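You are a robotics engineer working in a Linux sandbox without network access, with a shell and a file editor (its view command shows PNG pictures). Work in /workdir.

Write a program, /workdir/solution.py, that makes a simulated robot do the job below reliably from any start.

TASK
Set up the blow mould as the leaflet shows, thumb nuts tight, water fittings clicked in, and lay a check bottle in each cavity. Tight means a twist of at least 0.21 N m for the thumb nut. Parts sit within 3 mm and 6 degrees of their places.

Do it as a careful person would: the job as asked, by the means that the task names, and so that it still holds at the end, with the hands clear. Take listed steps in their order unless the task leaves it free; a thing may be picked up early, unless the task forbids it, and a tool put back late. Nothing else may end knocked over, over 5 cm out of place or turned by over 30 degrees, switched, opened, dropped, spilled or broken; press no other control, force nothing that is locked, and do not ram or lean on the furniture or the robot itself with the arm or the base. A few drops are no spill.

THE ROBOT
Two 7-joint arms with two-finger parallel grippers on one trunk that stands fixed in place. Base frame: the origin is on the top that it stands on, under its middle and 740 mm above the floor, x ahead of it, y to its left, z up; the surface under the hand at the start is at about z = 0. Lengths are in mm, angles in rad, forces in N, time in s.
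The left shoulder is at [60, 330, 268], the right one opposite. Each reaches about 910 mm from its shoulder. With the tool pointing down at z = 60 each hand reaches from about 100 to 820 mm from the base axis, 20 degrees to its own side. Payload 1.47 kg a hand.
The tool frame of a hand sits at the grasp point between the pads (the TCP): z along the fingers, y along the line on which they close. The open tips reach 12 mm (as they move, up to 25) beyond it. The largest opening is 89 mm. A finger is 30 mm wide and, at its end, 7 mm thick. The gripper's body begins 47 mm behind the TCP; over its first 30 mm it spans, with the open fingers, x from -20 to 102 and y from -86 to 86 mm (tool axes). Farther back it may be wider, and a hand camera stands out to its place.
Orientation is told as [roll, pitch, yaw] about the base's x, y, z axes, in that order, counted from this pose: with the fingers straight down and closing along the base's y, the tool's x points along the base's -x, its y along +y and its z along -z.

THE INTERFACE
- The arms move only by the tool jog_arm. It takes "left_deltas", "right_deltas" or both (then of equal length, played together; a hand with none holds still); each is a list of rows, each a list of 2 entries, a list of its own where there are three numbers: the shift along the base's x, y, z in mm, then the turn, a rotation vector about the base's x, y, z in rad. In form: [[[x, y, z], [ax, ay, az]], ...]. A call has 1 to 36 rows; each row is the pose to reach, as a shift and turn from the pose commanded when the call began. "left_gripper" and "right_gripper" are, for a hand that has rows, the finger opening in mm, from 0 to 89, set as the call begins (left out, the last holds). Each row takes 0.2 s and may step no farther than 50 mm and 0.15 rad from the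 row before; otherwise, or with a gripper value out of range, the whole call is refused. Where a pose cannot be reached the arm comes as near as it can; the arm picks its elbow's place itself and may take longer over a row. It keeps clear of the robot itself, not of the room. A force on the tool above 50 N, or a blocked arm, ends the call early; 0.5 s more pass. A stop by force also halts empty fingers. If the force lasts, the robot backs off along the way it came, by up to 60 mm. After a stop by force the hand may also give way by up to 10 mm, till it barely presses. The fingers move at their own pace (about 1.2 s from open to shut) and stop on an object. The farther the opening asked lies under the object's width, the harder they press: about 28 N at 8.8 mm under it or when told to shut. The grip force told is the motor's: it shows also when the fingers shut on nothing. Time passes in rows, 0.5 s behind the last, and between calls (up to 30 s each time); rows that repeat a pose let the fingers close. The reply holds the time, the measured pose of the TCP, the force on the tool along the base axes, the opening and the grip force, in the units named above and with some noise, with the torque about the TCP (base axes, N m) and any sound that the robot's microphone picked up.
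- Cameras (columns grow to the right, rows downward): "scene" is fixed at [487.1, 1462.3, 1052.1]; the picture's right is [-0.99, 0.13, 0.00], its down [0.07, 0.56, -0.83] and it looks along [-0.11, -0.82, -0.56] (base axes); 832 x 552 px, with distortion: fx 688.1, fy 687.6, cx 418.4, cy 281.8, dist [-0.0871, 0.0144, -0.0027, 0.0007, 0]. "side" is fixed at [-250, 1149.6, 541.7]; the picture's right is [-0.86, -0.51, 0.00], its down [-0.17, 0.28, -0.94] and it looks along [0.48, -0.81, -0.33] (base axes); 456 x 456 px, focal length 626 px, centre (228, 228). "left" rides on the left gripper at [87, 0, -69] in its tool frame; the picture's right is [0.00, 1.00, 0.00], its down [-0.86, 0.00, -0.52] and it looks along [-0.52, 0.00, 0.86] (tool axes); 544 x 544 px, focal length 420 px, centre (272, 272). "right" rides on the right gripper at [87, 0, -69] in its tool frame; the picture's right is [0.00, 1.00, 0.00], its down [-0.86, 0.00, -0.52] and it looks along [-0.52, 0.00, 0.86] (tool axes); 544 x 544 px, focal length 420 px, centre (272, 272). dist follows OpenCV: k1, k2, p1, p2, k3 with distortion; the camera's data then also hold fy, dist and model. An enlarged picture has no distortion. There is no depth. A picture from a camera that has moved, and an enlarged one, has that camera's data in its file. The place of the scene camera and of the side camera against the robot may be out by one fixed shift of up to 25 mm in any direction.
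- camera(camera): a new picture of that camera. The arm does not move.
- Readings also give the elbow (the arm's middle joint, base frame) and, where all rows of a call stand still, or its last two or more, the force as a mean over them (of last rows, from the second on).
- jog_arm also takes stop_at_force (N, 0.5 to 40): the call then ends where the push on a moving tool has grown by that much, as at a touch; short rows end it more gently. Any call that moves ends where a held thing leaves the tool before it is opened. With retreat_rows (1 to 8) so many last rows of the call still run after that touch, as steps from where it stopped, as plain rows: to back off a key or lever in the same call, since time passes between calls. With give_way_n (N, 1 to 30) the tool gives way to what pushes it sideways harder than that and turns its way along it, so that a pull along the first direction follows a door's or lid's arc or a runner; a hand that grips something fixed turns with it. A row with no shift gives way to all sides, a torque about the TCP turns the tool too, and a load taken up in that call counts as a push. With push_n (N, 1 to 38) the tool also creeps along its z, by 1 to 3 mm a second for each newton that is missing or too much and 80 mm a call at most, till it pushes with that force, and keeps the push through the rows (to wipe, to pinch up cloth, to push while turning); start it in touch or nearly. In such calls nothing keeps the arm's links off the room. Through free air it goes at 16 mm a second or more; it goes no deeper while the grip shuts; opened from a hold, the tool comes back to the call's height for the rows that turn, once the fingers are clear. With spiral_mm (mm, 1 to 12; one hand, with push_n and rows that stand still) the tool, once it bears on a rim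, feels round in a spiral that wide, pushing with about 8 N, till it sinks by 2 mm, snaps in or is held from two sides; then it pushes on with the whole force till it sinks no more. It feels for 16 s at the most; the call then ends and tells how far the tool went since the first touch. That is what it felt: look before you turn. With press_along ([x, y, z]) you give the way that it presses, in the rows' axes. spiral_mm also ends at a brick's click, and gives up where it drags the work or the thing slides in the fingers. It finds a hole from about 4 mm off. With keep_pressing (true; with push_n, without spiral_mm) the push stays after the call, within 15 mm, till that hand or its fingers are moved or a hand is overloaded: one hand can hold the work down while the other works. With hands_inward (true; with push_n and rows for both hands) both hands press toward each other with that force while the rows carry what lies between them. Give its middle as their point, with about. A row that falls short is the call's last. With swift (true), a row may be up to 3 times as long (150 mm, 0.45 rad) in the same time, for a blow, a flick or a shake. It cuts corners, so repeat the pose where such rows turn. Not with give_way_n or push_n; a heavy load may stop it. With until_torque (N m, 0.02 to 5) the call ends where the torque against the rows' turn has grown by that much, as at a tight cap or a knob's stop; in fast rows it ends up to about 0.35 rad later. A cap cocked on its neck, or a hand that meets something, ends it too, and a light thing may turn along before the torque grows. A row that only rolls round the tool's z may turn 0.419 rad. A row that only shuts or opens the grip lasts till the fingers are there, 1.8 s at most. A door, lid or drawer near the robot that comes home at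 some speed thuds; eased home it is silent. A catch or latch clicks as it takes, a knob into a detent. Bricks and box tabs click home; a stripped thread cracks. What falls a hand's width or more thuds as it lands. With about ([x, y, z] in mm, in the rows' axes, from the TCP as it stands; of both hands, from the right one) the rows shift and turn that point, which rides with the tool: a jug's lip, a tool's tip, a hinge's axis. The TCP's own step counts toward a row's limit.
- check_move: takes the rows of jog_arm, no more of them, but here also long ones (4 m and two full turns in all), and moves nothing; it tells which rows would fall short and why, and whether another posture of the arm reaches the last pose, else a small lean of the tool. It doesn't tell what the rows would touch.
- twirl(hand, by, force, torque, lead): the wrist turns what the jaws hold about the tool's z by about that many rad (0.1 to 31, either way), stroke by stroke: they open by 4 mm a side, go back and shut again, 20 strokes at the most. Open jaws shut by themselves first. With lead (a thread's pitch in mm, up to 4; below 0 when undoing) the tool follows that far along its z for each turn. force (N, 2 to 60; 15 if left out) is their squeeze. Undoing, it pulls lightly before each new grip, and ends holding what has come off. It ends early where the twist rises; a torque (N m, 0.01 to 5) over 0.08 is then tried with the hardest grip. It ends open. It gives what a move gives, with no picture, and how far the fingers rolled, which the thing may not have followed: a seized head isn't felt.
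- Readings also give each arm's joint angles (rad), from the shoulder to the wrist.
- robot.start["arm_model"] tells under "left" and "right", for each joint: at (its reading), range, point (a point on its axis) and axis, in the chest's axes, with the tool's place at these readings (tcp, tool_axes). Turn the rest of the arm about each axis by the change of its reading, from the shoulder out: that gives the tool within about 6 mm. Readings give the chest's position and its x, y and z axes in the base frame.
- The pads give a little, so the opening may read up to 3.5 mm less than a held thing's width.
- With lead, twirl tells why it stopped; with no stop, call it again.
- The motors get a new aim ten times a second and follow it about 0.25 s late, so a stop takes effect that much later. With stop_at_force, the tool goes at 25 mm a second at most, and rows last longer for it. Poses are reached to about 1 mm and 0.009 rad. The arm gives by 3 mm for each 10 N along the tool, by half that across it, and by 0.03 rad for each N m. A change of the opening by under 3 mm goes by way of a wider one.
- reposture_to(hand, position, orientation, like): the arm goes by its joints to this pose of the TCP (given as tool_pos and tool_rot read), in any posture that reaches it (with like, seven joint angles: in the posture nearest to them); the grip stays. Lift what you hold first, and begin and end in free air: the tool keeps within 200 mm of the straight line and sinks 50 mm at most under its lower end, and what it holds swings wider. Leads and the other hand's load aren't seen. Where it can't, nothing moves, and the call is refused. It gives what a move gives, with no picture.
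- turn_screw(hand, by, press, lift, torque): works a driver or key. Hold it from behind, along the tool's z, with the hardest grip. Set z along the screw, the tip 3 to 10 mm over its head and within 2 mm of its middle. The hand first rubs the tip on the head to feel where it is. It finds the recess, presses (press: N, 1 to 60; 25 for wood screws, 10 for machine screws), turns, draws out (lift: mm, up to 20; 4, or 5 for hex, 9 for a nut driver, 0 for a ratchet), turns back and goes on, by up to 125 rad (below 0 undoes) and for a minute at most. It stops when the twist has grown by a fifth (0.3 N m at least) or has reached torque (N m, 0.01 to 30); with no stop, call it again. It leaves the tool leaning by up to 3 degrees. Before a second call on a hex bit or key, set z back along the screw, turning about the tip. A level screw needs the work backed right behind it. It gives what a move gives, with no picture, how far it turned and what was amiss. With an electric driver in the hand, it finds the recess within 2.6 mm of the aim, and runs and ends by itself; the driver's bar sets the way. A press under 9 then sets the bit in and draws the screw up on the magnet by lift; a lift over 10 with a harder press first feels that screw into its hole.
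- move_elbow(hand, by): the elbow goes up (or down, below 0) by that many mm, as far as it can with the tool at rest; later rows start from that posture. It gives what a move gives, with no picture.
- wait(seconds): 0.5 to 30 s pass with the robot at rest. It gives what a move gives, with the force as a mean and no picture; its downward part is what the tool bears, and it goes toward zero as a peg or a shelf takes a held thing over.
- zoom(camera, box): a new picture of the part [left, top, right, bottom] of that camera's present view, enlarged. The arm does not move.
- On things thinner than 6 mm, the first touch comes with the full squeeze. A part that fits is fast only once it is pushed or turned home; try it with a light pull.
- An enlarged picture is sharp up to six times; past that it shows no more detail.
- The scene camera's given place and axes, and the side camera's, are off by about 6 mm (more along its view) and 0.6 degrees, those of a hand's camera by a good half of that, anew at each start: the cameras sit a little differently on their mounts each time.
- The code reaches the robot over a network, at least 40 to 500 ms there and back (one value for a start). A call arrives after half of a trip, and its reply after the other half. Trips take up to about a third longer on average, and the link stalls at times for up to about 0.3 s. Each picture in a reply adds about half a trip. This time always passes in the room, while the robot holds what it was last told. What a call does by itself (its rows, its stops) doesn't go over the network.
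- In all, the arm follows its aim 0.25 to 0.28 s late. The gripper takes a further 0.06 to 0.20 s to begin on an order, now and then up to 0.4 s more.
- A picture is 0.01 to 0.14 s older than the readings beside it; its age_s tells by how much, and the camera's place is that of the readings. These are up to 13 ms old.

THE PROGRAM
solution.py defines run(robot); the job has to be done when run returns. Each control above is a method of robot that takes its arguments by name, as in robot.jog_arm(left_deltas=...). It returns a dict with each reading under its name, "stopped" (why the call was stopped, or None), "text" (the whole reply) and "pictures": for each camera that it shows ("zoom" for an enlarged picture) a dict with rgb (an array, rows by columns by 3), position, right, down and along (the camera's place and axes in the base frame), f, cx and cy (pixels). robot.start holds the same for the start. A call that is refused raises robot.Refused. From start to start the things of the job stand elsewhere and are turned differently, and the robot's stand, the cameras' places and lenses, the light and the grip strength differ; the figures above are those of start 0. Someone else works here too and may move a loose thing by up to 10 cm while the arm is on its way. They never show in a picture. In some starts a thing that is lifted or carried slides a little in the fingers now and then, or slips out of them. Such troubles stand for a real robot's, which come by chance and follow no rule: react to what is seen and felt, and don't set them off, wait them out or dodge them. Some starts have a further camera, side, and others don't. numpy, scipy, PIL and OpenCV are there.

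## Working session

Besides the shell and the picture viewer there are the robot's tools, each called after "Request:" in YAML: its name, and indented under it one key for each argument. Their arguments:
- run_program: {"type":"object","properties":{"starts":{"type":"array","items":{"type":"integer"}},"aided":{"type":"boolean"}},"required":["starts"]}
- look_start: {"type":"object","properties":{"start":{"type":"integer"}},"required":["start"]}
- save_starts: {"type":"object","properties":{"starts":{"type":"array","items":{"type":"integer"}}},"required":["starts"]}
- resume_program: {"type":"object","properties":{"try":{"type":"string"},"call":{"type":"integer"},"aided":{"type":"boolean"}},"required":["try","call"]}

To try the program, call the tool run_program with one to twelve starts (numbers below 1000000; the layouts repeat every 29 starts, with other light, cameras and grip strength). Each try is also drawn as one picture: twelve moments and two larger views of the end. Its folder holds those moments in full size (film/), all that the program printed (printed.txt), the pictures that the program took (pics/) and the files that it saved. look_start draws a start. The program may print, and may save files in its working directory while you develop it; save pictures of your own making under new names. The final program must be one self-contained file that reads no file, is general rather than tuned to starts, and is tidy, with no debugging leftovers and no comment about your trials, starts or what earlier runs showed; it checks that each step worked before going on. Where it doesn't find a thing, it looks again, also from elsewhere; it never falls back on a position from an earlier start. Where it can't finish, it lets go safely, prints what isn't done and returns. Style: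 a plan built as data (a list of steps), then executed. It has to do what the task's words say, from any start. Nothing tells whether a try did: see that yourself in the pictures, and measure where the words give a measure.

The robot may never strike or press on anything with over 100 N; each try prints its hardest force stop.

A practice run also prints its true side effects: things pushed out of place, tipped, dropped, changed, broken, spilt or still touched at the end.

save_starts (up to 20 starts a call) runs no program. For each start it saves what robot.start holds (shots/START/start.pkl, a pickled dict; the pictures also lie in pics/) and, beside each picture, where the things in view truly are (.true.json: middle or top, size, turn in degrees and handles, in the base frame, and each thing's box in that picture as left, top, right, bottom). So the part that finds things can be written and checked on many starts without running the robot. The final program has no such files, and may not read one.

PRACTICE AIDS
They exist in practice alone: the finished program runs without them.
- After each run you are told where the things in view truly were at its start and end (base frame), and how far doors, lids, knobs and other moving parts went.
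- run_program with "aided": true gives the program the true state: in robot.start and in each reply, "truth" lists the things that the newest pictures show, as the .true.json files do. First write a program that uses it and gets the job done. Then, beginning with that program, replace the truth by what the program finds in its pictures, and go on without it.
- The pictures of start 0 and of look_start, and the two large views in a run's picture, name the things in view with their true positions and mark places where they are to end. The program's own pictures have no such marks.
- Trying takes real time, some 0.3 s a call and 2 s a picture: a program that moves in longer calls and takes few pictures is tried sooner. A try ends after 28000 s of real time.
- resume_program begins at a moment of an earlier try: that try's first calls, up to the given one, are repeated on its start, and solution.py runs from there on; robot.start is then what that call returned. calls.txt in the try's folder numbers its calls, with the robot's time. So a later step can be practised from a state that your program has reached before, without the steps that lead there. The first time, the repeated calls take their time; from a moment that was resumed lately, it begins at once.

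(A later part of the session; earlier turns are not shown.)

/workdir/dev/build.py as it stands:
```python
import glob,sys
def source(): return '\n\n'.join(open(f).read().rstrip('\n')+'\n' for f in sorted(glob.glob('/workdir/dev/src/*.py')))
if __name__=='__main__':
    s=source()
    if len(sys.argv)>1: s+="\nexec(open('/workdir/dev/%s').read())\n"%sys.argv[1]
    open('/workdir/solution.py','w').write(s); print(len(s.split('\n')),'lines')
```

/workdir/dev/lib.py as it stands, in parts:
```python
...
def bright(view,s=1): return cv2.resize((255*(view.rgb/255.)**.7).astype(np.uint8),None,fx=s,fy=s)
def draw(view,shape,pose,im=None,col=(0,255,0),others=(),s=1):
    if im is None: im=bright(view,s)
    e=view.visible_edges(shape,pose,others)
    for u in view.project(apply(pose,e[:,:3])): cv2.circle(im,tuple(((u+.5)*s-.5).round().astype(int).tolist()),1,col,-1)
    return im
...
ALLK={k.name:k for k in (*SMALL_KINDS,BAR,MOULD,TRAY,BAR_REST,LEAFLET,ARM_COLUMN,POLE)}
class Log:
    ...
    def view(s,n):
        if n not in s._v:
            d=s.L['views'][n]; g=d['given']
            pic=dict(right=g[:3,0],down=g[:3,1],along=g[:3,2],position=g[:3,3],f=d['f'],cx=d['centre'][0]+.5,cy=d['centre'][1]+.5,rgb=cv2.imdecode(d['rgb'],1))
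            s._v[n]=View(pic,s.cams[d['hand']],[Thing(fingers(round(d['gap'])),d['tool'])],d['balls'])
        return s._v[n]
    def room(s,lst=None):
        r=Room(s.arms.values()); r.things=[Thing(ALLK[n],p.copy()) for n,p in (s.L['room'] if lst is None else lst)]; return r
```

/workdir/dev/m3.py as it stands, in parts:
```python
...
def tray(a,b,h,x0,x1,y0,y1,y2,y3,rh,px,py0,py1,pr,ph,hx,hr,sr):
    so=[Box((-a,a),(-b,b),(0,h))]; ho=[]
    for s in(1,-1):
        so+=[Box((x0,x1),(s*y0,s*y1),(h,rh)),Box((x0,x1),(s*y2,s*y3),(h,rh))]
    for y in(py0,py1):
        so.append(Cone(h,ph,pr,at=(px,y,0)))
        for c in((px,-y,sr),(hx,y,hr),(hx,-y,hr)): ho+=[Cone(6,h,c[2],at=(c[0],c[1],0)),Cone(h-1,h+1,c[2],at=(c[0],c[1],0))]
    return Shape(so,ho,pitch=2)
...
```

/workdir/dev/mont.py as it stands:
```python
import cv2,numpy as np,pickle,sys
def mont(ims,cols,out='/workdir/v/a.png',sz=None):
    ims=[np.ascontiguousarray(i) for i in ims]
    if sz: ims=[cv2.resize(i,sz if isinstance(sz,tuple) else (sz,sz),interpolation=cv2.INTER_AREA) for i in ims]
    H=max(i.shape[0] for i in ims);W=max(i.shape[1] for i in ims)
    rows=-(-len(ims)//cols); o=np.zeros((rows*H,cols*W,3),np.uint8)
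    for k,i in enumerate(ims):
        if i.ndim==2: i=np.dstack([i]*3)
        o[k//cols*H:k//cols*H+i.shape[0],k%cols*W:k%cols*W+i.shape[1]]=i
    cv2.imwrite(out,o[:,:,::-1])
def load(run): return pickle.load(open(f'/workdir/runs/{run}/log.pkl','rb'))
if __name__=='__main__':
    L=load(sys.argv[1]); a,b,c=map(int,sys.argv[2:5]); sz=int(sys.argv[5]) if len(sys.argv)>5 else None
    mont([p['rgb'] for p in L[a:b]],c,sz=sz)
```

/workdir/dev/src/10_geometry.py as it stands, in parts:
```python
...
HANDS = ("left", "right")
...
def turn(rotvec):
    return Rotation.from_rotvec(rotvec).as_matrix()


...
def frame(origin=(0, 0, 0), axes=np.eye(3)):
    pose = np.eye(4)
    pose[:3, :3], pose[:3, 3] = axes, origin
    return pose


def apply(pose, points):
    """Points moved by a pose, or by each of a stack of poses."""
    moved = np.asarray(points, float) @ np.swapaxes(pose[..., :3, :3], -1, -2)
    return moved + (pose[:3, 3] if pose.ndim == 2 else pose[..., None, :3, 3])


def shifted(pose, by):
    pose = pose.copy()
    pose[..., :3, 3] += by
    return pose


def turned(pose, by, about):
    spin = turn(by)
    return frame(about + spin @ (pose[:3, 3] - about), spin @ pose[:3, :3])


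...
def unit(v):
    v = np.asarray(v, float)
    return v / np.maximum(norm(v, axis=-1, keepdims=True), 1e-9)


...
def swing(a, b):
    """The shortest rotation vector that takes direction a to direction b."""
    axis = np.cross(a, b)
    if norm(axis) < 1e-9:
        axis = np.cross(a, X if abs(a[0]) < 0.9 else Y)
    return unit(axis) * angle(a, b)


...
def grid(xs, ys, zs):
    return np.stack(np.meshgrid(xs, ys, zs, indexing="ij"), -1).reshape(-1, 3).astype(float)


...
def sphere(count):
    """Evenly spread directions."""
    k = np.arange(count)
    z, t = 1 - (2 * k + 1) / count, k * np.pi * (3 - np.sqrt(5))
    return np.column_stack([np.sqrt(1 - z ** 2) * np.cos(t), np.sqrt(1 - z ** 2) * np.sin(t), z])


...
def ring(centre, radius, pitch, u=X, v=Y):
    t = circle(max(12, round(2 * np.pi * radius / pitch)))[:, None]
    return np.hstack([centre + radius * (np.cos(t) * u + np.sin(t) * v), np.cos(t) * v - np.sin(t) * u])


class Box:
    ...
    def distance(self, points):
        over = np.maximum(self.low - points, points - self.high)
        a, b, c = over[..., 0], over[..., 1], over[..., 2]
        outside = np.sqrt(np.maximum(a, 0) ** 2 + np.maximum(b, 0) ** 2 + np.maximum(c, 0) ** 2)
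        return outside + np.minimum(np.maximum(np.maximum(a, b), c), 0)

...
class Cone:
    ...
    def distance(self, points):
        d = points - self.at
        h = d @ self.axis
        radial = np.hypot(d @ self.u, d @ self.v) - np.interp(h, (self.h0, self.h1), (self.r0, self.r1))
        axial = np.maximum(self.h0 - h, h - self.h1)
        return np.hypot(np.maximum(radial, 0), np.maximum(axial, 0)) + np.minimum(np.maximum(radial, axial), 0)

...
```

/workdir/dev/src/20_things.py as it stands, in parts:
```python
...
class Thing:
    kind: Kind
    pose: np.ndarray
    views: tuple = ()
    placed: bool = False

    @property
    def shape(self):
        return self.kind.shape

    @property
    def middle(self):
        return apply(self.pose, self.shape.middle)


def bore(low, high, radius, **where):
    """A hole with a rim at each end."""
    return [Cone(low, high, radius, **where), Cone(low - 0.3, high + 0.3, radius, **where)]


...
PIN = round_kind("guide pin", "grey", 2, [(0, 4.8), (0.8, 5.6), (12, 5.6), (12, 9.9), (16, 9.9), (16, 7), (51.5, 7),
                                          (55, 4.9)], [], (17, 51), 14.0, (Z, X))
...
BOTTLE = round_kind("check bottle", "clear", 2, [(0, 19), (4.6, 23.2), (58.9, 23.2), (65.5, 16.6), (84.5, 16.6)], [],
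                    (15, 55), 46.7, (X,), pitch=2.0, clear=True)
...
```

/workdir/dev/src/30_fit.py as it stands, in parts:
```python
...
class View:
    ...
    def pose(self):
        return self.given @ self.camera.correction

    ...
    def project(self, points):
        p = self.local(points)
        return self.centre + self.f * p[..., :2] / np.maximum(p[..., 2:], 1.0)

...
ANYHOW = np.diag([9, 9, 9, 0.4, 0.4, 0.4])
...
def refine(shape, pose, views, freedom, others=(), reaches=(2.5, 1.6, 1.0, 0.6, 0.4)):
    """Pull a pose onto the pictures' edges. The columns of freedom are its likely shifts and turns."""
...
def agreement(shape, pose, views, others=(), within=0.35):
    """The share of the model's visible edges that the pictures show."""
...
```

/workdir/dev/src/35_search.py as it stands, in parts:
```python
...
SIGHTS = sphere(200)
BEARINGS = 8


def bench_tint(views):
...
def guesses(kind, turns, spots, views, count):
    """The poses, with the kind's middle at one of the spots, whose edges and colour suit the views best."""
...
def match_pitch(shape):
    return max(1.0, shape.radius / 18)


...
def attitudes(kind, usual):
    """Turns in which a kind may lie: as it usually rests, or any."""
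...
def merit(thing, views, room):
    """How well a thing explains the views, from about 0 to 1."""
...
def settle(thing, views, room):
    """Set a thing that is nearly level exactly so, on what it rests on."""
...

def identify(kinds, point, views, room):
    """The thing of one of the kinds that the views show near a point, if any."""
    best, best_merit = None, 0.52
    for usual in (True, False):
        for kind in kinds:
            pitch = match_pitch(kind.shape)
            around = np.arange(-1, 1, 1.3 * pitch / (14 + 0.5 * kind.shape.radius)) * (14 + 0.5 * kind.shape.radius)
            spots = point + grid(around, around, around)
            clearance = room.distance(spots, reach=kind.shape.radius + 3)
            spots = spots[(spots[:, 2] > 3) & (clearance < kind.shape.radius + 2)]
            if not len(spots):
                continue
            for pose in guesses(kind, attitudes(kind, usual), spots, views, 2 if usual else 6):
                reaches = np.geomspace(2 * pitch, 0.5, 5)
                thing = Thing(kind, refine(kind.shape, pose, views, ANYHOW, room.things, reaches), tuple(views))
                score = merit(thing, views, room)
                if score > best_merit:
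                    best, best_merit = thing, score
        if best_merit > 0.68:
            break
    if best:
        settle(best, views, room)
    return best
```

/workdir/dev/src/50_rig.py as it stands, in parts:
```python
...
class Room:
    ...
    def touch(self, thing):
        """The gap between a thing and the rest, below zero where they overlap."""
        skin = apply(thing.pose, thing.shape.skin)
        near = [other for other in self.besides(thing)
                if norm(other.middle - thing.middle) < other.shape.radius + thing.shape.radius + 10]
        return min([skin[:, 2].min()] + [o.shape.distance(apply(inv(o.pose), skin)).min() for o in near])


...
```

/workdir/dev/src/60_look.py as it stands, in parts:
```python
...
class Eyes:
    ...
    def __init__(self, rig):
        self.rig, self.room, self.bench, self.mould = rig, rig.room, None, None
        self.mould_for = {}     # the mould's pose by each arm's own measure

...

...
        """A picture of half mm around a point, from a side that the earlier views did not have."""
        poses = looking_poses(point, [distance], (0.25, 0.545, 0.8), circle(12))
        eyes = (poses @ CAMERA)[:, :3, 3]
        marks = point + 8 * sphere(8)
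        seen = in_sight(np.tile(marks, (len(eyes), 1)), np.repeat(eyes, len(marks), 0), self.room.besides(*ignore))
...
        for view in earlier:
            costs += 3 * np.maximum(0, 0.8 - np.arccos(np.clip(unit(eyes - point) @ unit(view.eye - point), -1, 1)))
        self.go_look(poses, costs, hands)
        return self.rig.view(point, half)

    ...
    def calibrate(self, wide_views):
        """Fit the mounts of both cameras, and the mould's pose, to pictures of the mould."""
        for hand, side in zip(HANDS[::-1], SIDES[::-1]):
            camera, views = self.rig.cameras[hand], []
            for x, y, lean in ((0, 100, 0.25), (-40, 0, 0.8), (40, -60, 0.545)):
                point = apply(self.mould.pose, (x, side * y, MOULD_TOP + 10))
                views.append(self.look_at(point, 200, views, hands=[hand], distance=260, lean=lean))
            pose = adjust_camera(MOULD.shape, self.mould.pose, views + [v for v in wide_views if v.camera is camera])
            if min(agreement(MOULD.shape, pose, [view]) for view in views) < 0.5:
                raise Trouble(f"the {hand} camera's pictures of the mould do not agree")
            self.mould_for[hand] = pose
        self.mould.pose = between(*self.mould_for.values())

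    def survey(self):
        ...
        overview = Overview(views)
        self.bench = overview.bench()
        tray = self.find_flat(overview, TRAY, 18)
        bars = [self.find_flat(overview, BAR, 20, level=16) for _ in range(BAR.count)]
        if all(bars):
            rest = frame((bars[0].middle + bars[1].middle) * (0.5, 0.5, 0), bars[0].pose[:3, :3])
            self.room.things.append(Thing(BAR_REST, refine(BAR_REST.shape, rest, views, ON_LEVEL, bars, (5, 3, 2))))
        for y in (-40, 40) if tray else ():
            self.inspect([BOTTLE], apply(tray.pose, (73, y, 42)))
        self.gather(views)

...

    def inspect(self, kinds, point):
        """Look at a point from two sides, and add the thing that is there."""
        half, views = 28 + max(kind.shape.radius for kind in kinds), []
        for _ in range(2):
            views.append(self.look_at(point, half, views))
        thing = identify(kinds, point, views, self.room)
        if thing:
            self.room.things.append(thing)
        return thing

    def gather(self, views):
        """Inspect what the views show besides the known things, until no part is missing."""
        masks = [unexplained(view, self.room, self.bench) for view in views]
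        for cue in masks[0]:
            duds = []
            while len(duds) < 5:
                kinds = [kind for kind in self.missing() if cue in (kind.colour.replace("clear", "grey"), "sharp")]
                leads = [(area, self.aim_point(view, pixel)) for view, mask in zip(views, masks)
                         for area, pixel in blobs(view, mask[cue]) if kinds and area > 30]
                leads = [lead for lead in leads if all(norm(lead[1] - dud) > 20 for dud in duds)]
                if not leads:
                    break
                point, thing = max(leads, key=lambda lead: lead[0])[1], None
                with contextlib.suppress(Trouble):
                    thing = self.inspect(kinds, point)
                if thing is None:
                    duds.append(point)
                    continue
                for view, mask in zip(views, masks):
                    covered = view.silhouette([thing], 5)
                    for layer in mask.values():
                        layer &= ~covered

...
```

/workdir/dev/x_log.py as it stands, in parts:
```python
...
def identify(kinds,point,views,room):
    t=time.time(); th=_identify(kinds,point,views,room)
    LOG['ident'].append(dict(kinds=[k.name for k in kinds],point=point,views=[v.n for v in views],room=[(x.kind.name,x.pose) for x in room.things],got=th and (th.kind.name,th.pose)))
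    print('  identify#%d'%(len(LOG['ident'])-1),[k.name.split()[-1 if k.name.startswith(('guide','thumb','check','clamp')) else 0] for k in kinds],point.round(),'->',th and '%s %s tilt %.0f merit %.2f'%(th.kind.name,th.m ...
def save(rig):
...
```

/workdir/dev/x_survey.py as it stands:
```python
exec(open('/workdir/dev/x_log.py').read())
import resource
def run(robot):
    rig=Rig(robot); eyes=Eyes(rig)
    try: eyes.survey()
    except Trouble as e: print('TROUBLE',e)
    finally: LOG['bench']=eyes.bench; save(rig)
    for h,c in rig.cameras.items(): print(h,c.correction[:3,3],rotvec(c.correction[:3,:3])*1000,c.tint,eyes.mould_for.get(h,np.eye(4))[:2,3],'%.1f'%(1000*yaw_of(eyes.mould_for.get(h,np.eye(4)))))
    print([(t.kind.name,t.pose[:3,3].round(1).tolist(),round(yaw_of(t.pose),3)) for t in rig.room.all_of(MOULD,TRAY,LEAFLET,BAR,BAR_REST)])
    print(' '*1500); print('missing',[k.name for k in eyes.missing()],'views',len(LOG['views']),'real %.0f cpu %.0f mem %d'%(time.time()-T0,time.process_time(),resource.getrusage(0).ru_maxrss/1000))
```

```bash
cd /workdir && cat > dev/t_id.py <<'E'
exec(open('/workdir/dev/lib.py').read())
ims=[]
for a in sys.argv[1:]:
    run,k=a.split(':'); g=Log(run); d=g.L['ident'][int(k)]; room=g.room(d['room']); V=[g.view(i) for i in d['views']]
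    t=time.time(); th=identify([ALLK[n] for n in d['kinds']],d['point'],V,room)
    print(a,d['point'],th and (th.kind.name,th.middle,th.pose[:3,2],'merit %.2f agree %.2f touch %.1f'%(merit(th,V,room),agreement(th.shape,th.pose,V,room.things),room.touch(th))),'%.1fs'%(time.time()-t))
    for v in V: ims.append(draw(v,th.shape,th.pose,others=room.things) if th else bright(v))
mont(ims,4,sz=420)
E
python3 dev/t_id.py 021_start4:14 021_start18:14 021_start18:17 021_start18:13
```

```text
021_start4:14 [ 353.2  -185.41   15.38] ('guide pin', array([ 355.61, -179.93,   19.67]), array([0.05, 0.89, 0.46]), 'merit 0.62 agree 0.63 touch -0.6') 1.7s
021_start18:14 [384.7   72.21  15.38] None 1.2s
021_start18:17 [383.82  72.55  15.38] None 1.2s
021_start18:13 [397.01 694.7   15.38] ('neck insert', array([393.73, 695.54,  19.  ]), array([-0., -0.,  1.]), 'merit 0.67 agree 0.67 touch 0.0') 0.5s
```

View /workdir/v/a.png

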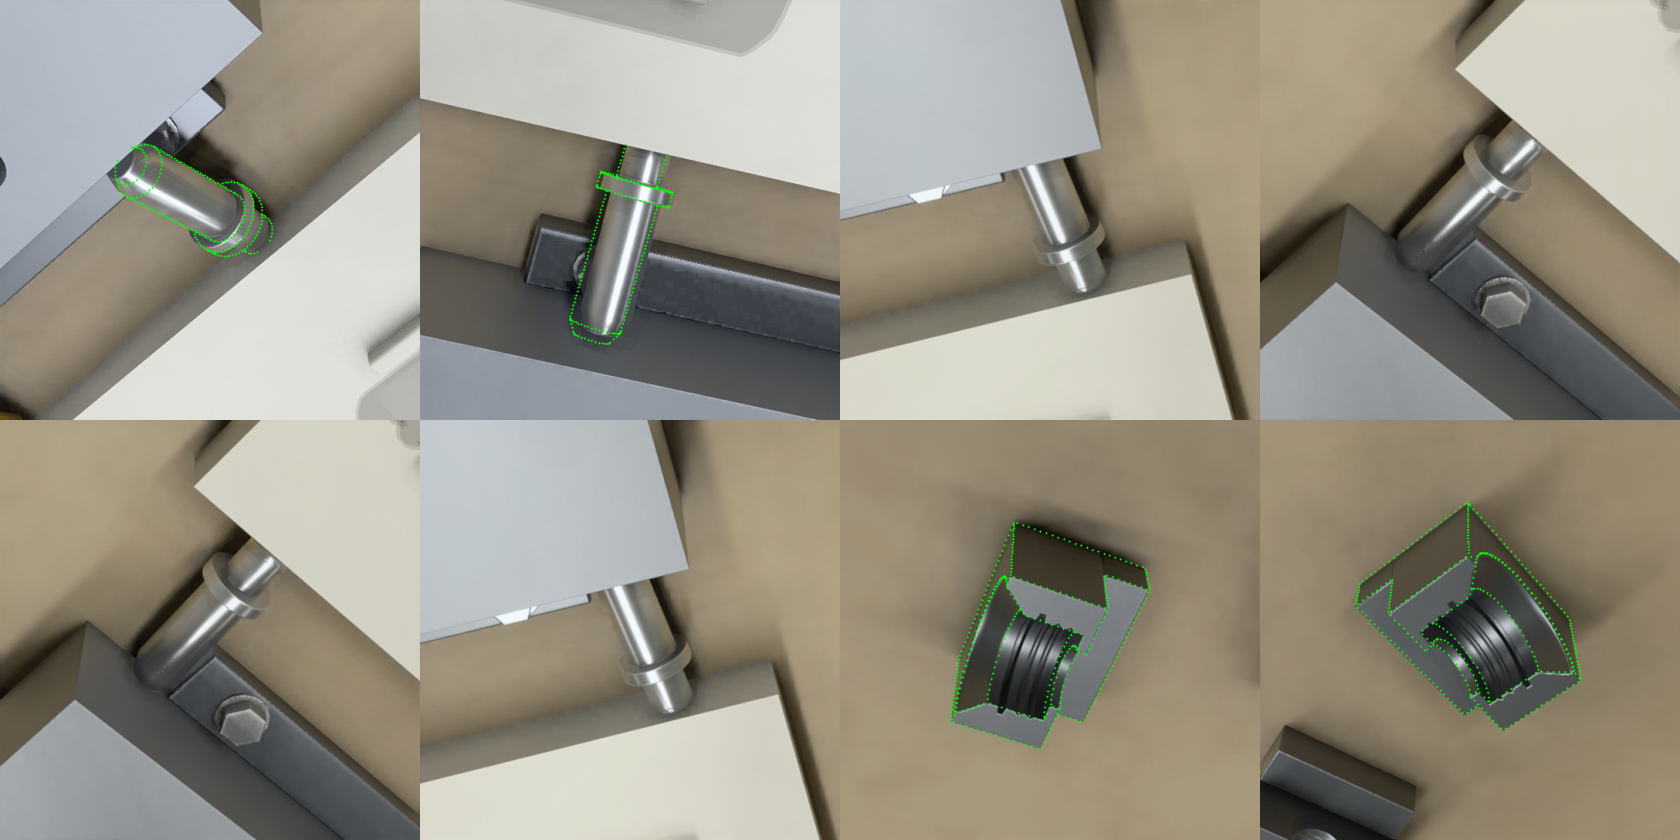

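```bash
cd /workdir && cat > /tmp/t.py <<'E'
exec(open('/workdir/dev/lib.py').read())
ims=[]
rng=np.random.default_rng(0)
for run,k,c,ax in(('021_start18',14,(385.5,72.3,9),(.25,.97,-.05)),('021_start4',14,(353.5,-179,16),(.05,.93,.35))):
    g=Log(run); d=g.L['ident'][k]; room=g.room(d['room']); V=[g.view(i) for i in d['views']]
    best=(0,)
    for i in range(25):
        R=turn(swing(Z,unit(np.array(ax)+rng.normal(0,.1,3)))); p=frame(np.array(c)+rng.normal(0,1.5,3)-R@PIN.shape.middle,R)
        p=refine(PIN.shape,p,V,ANYHOW,room.things); s=agreement(PIN.shape,p,V,room.things)
        if s>best[0]: best=(s,p)
    s,p=best; th=Thing(PIN,p); print(s,th.middle,p[:3,2],merit(th,V,room),room.touch(th))
    for v in V:
        im=draw(v,PIN.shape,p,s=2.4,others=room.things); u=((v.project(th.middle))*2.4).astype(int); ims.append(im[max(u[1]-380,0):u[1]+380,max(u[0]-380,0):u[0]+380])
mont(ims,2)
E
python3 /tmp/t.py
```

```text
0.5404307242191222 [385.72  73.16   7.86] [-0.06  0.99 -0.1 ] 0.5404307242191222 -1.4881574529469432
0.7426583336287373 [ 353.73 -178.74   16.53] [0.01 0.91 0.42] 0.7362469885200417 0.2292233778645425
```

View /workdir/v/a.png

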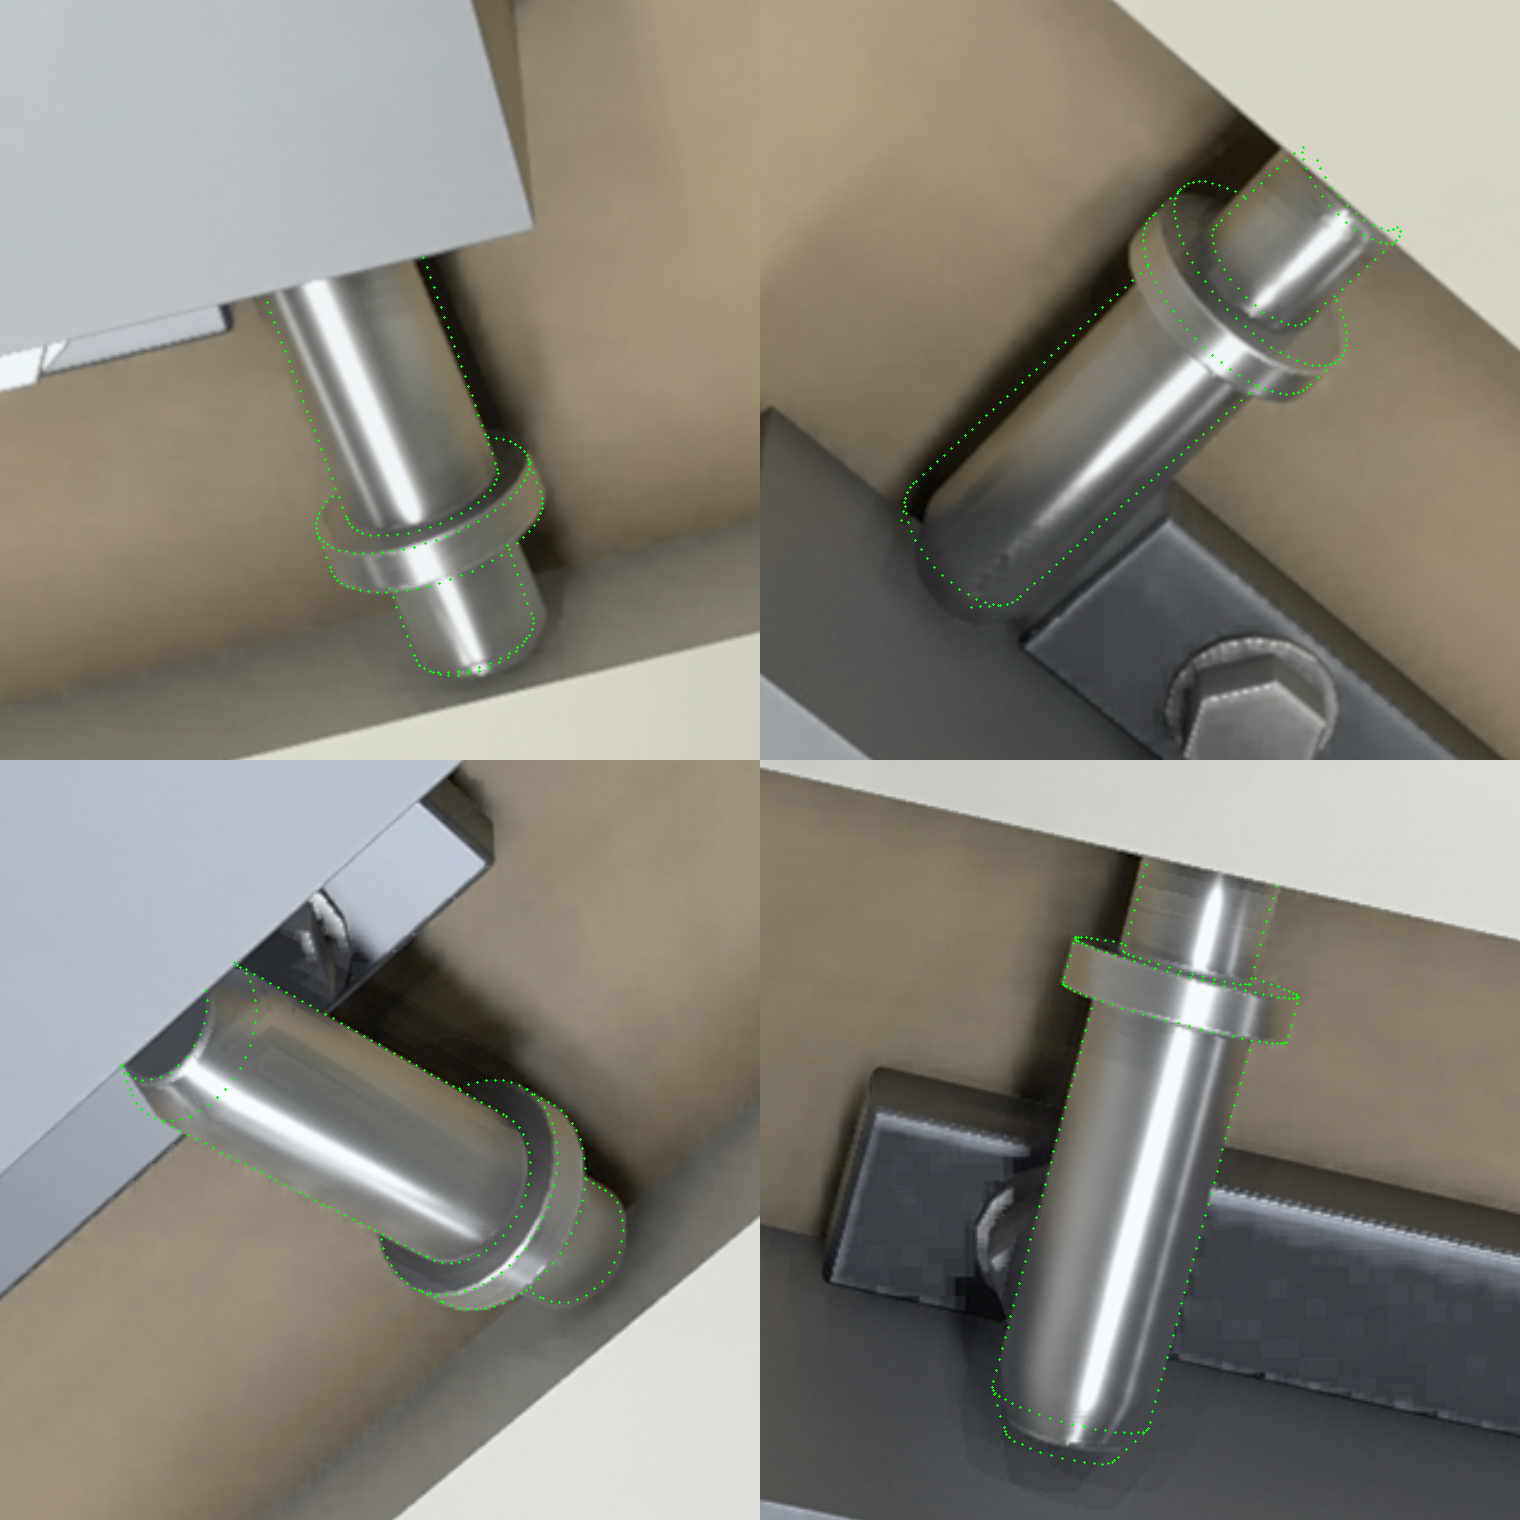

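```bash
cd /workdir && python3 - <<'E'
p='dev/src/35_search.py'; s=open(p).read()
old=s[s.index("def identify("):]
new='''def polish(thing, views, room):
    """Refit a thing from nearby poses, as its fit may have caught on a highlight or a shadow."""
    for jolt in np.random.default_rng(0).normal(size=(12, 6)) * np.repeat((1.5, 0.08), 3):
        pose = shifted(turned(thing.pose, jolt[3:], thing.middle), jolt[:3])
        rival = Thing(thing.kind, refine(thing.shape, pose, views, ANYHOW, room.things, (1.6, 1.0, 0.6, 0.4)))
        rival.merit = merit(rival, views, room)
        if rival.merit > thing.merit:
            thing.pose, thing.merit = rival.pose, rival.merit


def identify(kinds, point, views, room):
    """The thing of one of the kinds that best explains the views near a point, if any does at all."""
    found = []
    for usual in (True, False):
        for kind in kinds:
            pitch, reach = match_pitch(kind.shape), 14 + 0.5 * kind.shape.radius
            spots = point + grid(*[np.arange(-reach, reach, 1.3 * pitch)] * 3)
            spots = spots[(spots[:, 2] > 3) & (room.distance(spots, reach=99) < kind.shape.radius + 2)]
            for pose in guesses(kind, attitudes(kind, usual), spots, views, 2 if usual else 6) if len(spots) else ():
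                reaches = np.geomspace(2 * pitch, 0.5, 5)
                found.append(Thing(kind, refine(kind.shape, pose, views, ANYHOW, room.things, reaches), tuple(views)))
                found[-1].merit = merit(found[-1], views, room)
        found = sorted(found, key=lambda thing: -thing.merit)[:3]
        if found and found[0].merit > CERTAIN:
            break
    else:
        for thing in found:
            if thing.merit > DOUBTFUL - 0.08:
                polish(thing, views, room)
    best = max(found, key=lambda thing: thing.merit, default=None)
    if best is None or best.merit < DOUBTFUL:
        return None
    settle(best, views, room)
    return best
'''
s=s.replace(old,new)
s=s.replace("BEARINGS = 8\n","BEARINGS = 8\nDOUBTFUL, LIKELY, CERTAIN = 0.42, 0.56, 0.68     # merits of a fit\n")
open(p,'w').write(s)
p='dev/src/20_things.py'; s=open(p).read()
s=s.replace("    placed: bool = False\n","    merit: float = 0.0\n    placed: bool = False\n"); open(p,'w').write(s)
p='dev/src/60_look.py'; s=open(p).read()
old=s[s.index("    def inspect("):s.index("    def gather(")]
new='''    def inspect(self, kinds, point):
        """Look at a point from two or three sides, and tell what is there."""
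        radius, views, thing = max(kind.shape.radius for kind in kinds), [], None
        for lean in (0.55, 0.55, 0.25):
            aim = thing.middle if thing else point
            views.append(self.look_at(aim, 28 + radius, views, [self.rig.hand] if views else HANDS, lean=lean))
            if len(views) > 1:
                thing = identify(kinds, point, views, self.room)
                if thing and thing.merit > CERTAIN and thing.is_level:
                    break
        return thing

    def check_lead(self, kinds, point):
        """Add the thing that is at a point to the room, or keep it in mind if it is doubtful."""
        with contextlib.suppress(Trouble):
            thing = self.inspect(kinds, point)
            if thing and thing.merit > LIKELY:
                self.room.things.append(thing)
                return thing
            self.doubts += [thing] if thing else []
        return None

'''
s=s.replace(old,new)
s=s.replace('''                point, thing = max(leads, key=lambda lead: lead[0])[1], None
                with contextlib.suppress(Trouble):
                    thing = self.inspect(kinds, point)
''','''                point = max(leads, key=lambda lead: lead[0])[1]
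                thing = self.check_lead(kinds, point)
''')
s=s.replace("self.inspect([BOTTLE], apply(tray.pose, (73, y, 42)))","self.check_lead([BOTTLE], apply(tray.pose, (73, y, 42)))")
s=s.replace("        self.mould_for = {} ","        self.doubts = []\n        self.mould_for = {} ")
s=s.replace("def look_at(self, point, half, earlier=(), ignore=(), hands=HANDS, distance=320, lean=0.55):","def look_at(self, point, half, earlier=(), hands=HANDS, distance=320, lean=0.55, ignore=()):")
s=s.replace("        marks = point + 8 * sphere(8)\n","        marks = point + np.vstack([8 * sphere(8), ring(0 * Z, 20, 12)[:, :3]])\n        marks = marks[self.room.distance(marks, ignore) > 0]\n")
s=s.replace("costs = 4 * (1 - seen.reshape(len(eyes), -1).mean(1)) + 0.6 * abs(np.arccos(unit(eyes - point)[:, 2]) - lean)","costs = 0.3 * (~seen).reshape(len(eyes), -1).sum(1) + 1.5 * abs(np.arccos(unit(eyes - point)[:, 2]) - lean)")
s=s.replace("views, hands=[hand], distance=260","views, [hand], distance=260")
open(p,'w').write(s)
p='dev/src/20_things.py'; s=open(p).read()
s=s.replace('''        return apply(self.pose, self.shape.middle)
''','''        return apply(self.pose, self.shape.middle)

    @property
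    def is_level(self):
        """Whether it rests in its usual way."""
        return abs((self.pose[:3, :3] @ self.kind.rests[0])[2] - 1) < 0.003
'''); open(p,'w').write(s)
E
sed -i 's/merit(th,views,room))/th.merit)/' dev/x_log.py
python3 dev/t_id.py 021_start4:14 021_start18:14 021_start18:17 021_start18:13 019:14 019:15 020_start7:16 020_start7:17 020_start7:18 020_start7:22 020_start7:24 021_start18:18 021_start18:19 021_start18:20 020_start3:14 020_start3:16; python3 dev/build.py x_survey.py
```

```text
021_start4:14 [ 353.2  -185.41   15.38] ('guide pin', array([ 355.61, -179.93,   19.67]), array([0.05, 0.89, 0.46]), 'merit 0.62 agree 0.63 touch -0.6') 6.7s
021_start18:14 [384.7   72.21  15.38] ('guide pin', array([390.96,  70.41,  23.36]), array([-0.01,  0.91,  0.42]), 'merit 0.50 agree 0.51 touch -0.9') 6.2s
021_start18:17 [383.82  72.55  15.38] ('guide pin', array([391.39,  68.7 ,  23.73]), array([-0.01,  0.91,  0.42]), 'merit 0.48 agree 0.52 touch -2.2') 4.4s
021_start18:13 [397.01 694.7   15.38] ('neck insert', array([393.73, 695.54,  19.  ]), array([-0., -0.,  1.]), 'merit 0.67 agree 0.67 touch 0.0') 0.6s
019:14 [ 294.93 -104.23   23.08] ('guide pin', array([ 267.69, -111.92,   35.9 ]), array([ 0.54, -0.12,  0.83]), 'merit 0.48 agree 0.51 touch -2.2') 7.0s
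019:15 [304.67 207.53  23.08] None 1.5s
020_start7:16 [ 302.27 -302.31   23.08] None 5.1s
020_start7:17 [ 230.96 -502.58   33.33] None 1.1s
020_start7:18 [ 291.37 -202.81   56.41] None 1.1s
020_start7:22 [ 343.25 -355.53   17.95] None 2.5s
020_start7:24 [ 319.23 -356.     33.33] None 1.2s
021_start18:18 [291.91  97.33  23.08] None 3.9s
021_start18:19 [286.26 406.61  23.08] None 1.5s
021_start18:20 [244.69  97.37  23.08] None 1.4s
020_start3:14 [301.84 -88.43  23.08] None 1.5s
020_start3:16 [ 304.53 -407.79   23.08] ('guide pin', array([ 327.2 , -415.5 ,   18.31]), array([-0.99, -0.1 , -0.01]), 'merit 0.45 agree 0.45 touch 0.5') 7.0s
1354 lines
```

```bash
cd /workdir && sed -i 's/normal(size=(12, 6)) \* np.repeat((1.5, 0.08), 3)/normal(size=(16, 6)) * np.repeat((2.2, 0.08), 3)/; s/room.things, (1.6, 1.0, 0.6, 0.4)))/room.things, (2.2, 1.3, 0.7, 0.4)))/' dev/src/35_search.py && python3 dev/t_id.py 021_start4:14 021_start18:14 021_start18:17; python3 dev/build.py x_survey.py
```

```text
021_start4:14 [ 353.2  -185.41   15.38] ('guide pin', array([ 355.8 , -179.96,   19.96]), array([0.05, 0.88, 0.47]), 'merit 0.63 agree 0.63 touch -0.6') 8.6s
021_start18:14 [384.7   72.21  15.38] ('guide pin', array([390.31,  74.67,  23.12]), array([0.05, 0.92, 0.39]), 'merit 0.51 agree 0.52 touch -1.7') 7.9s
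021_start18:17 [383.82  72.55  15.38] ('guide pin', array([391.06,  72.13,  23.79]), array([-0.07,  0.93,  0.36]), 'merit 0.50 agree 0.52 touch 0.4') 5.9s
1354 lines
```

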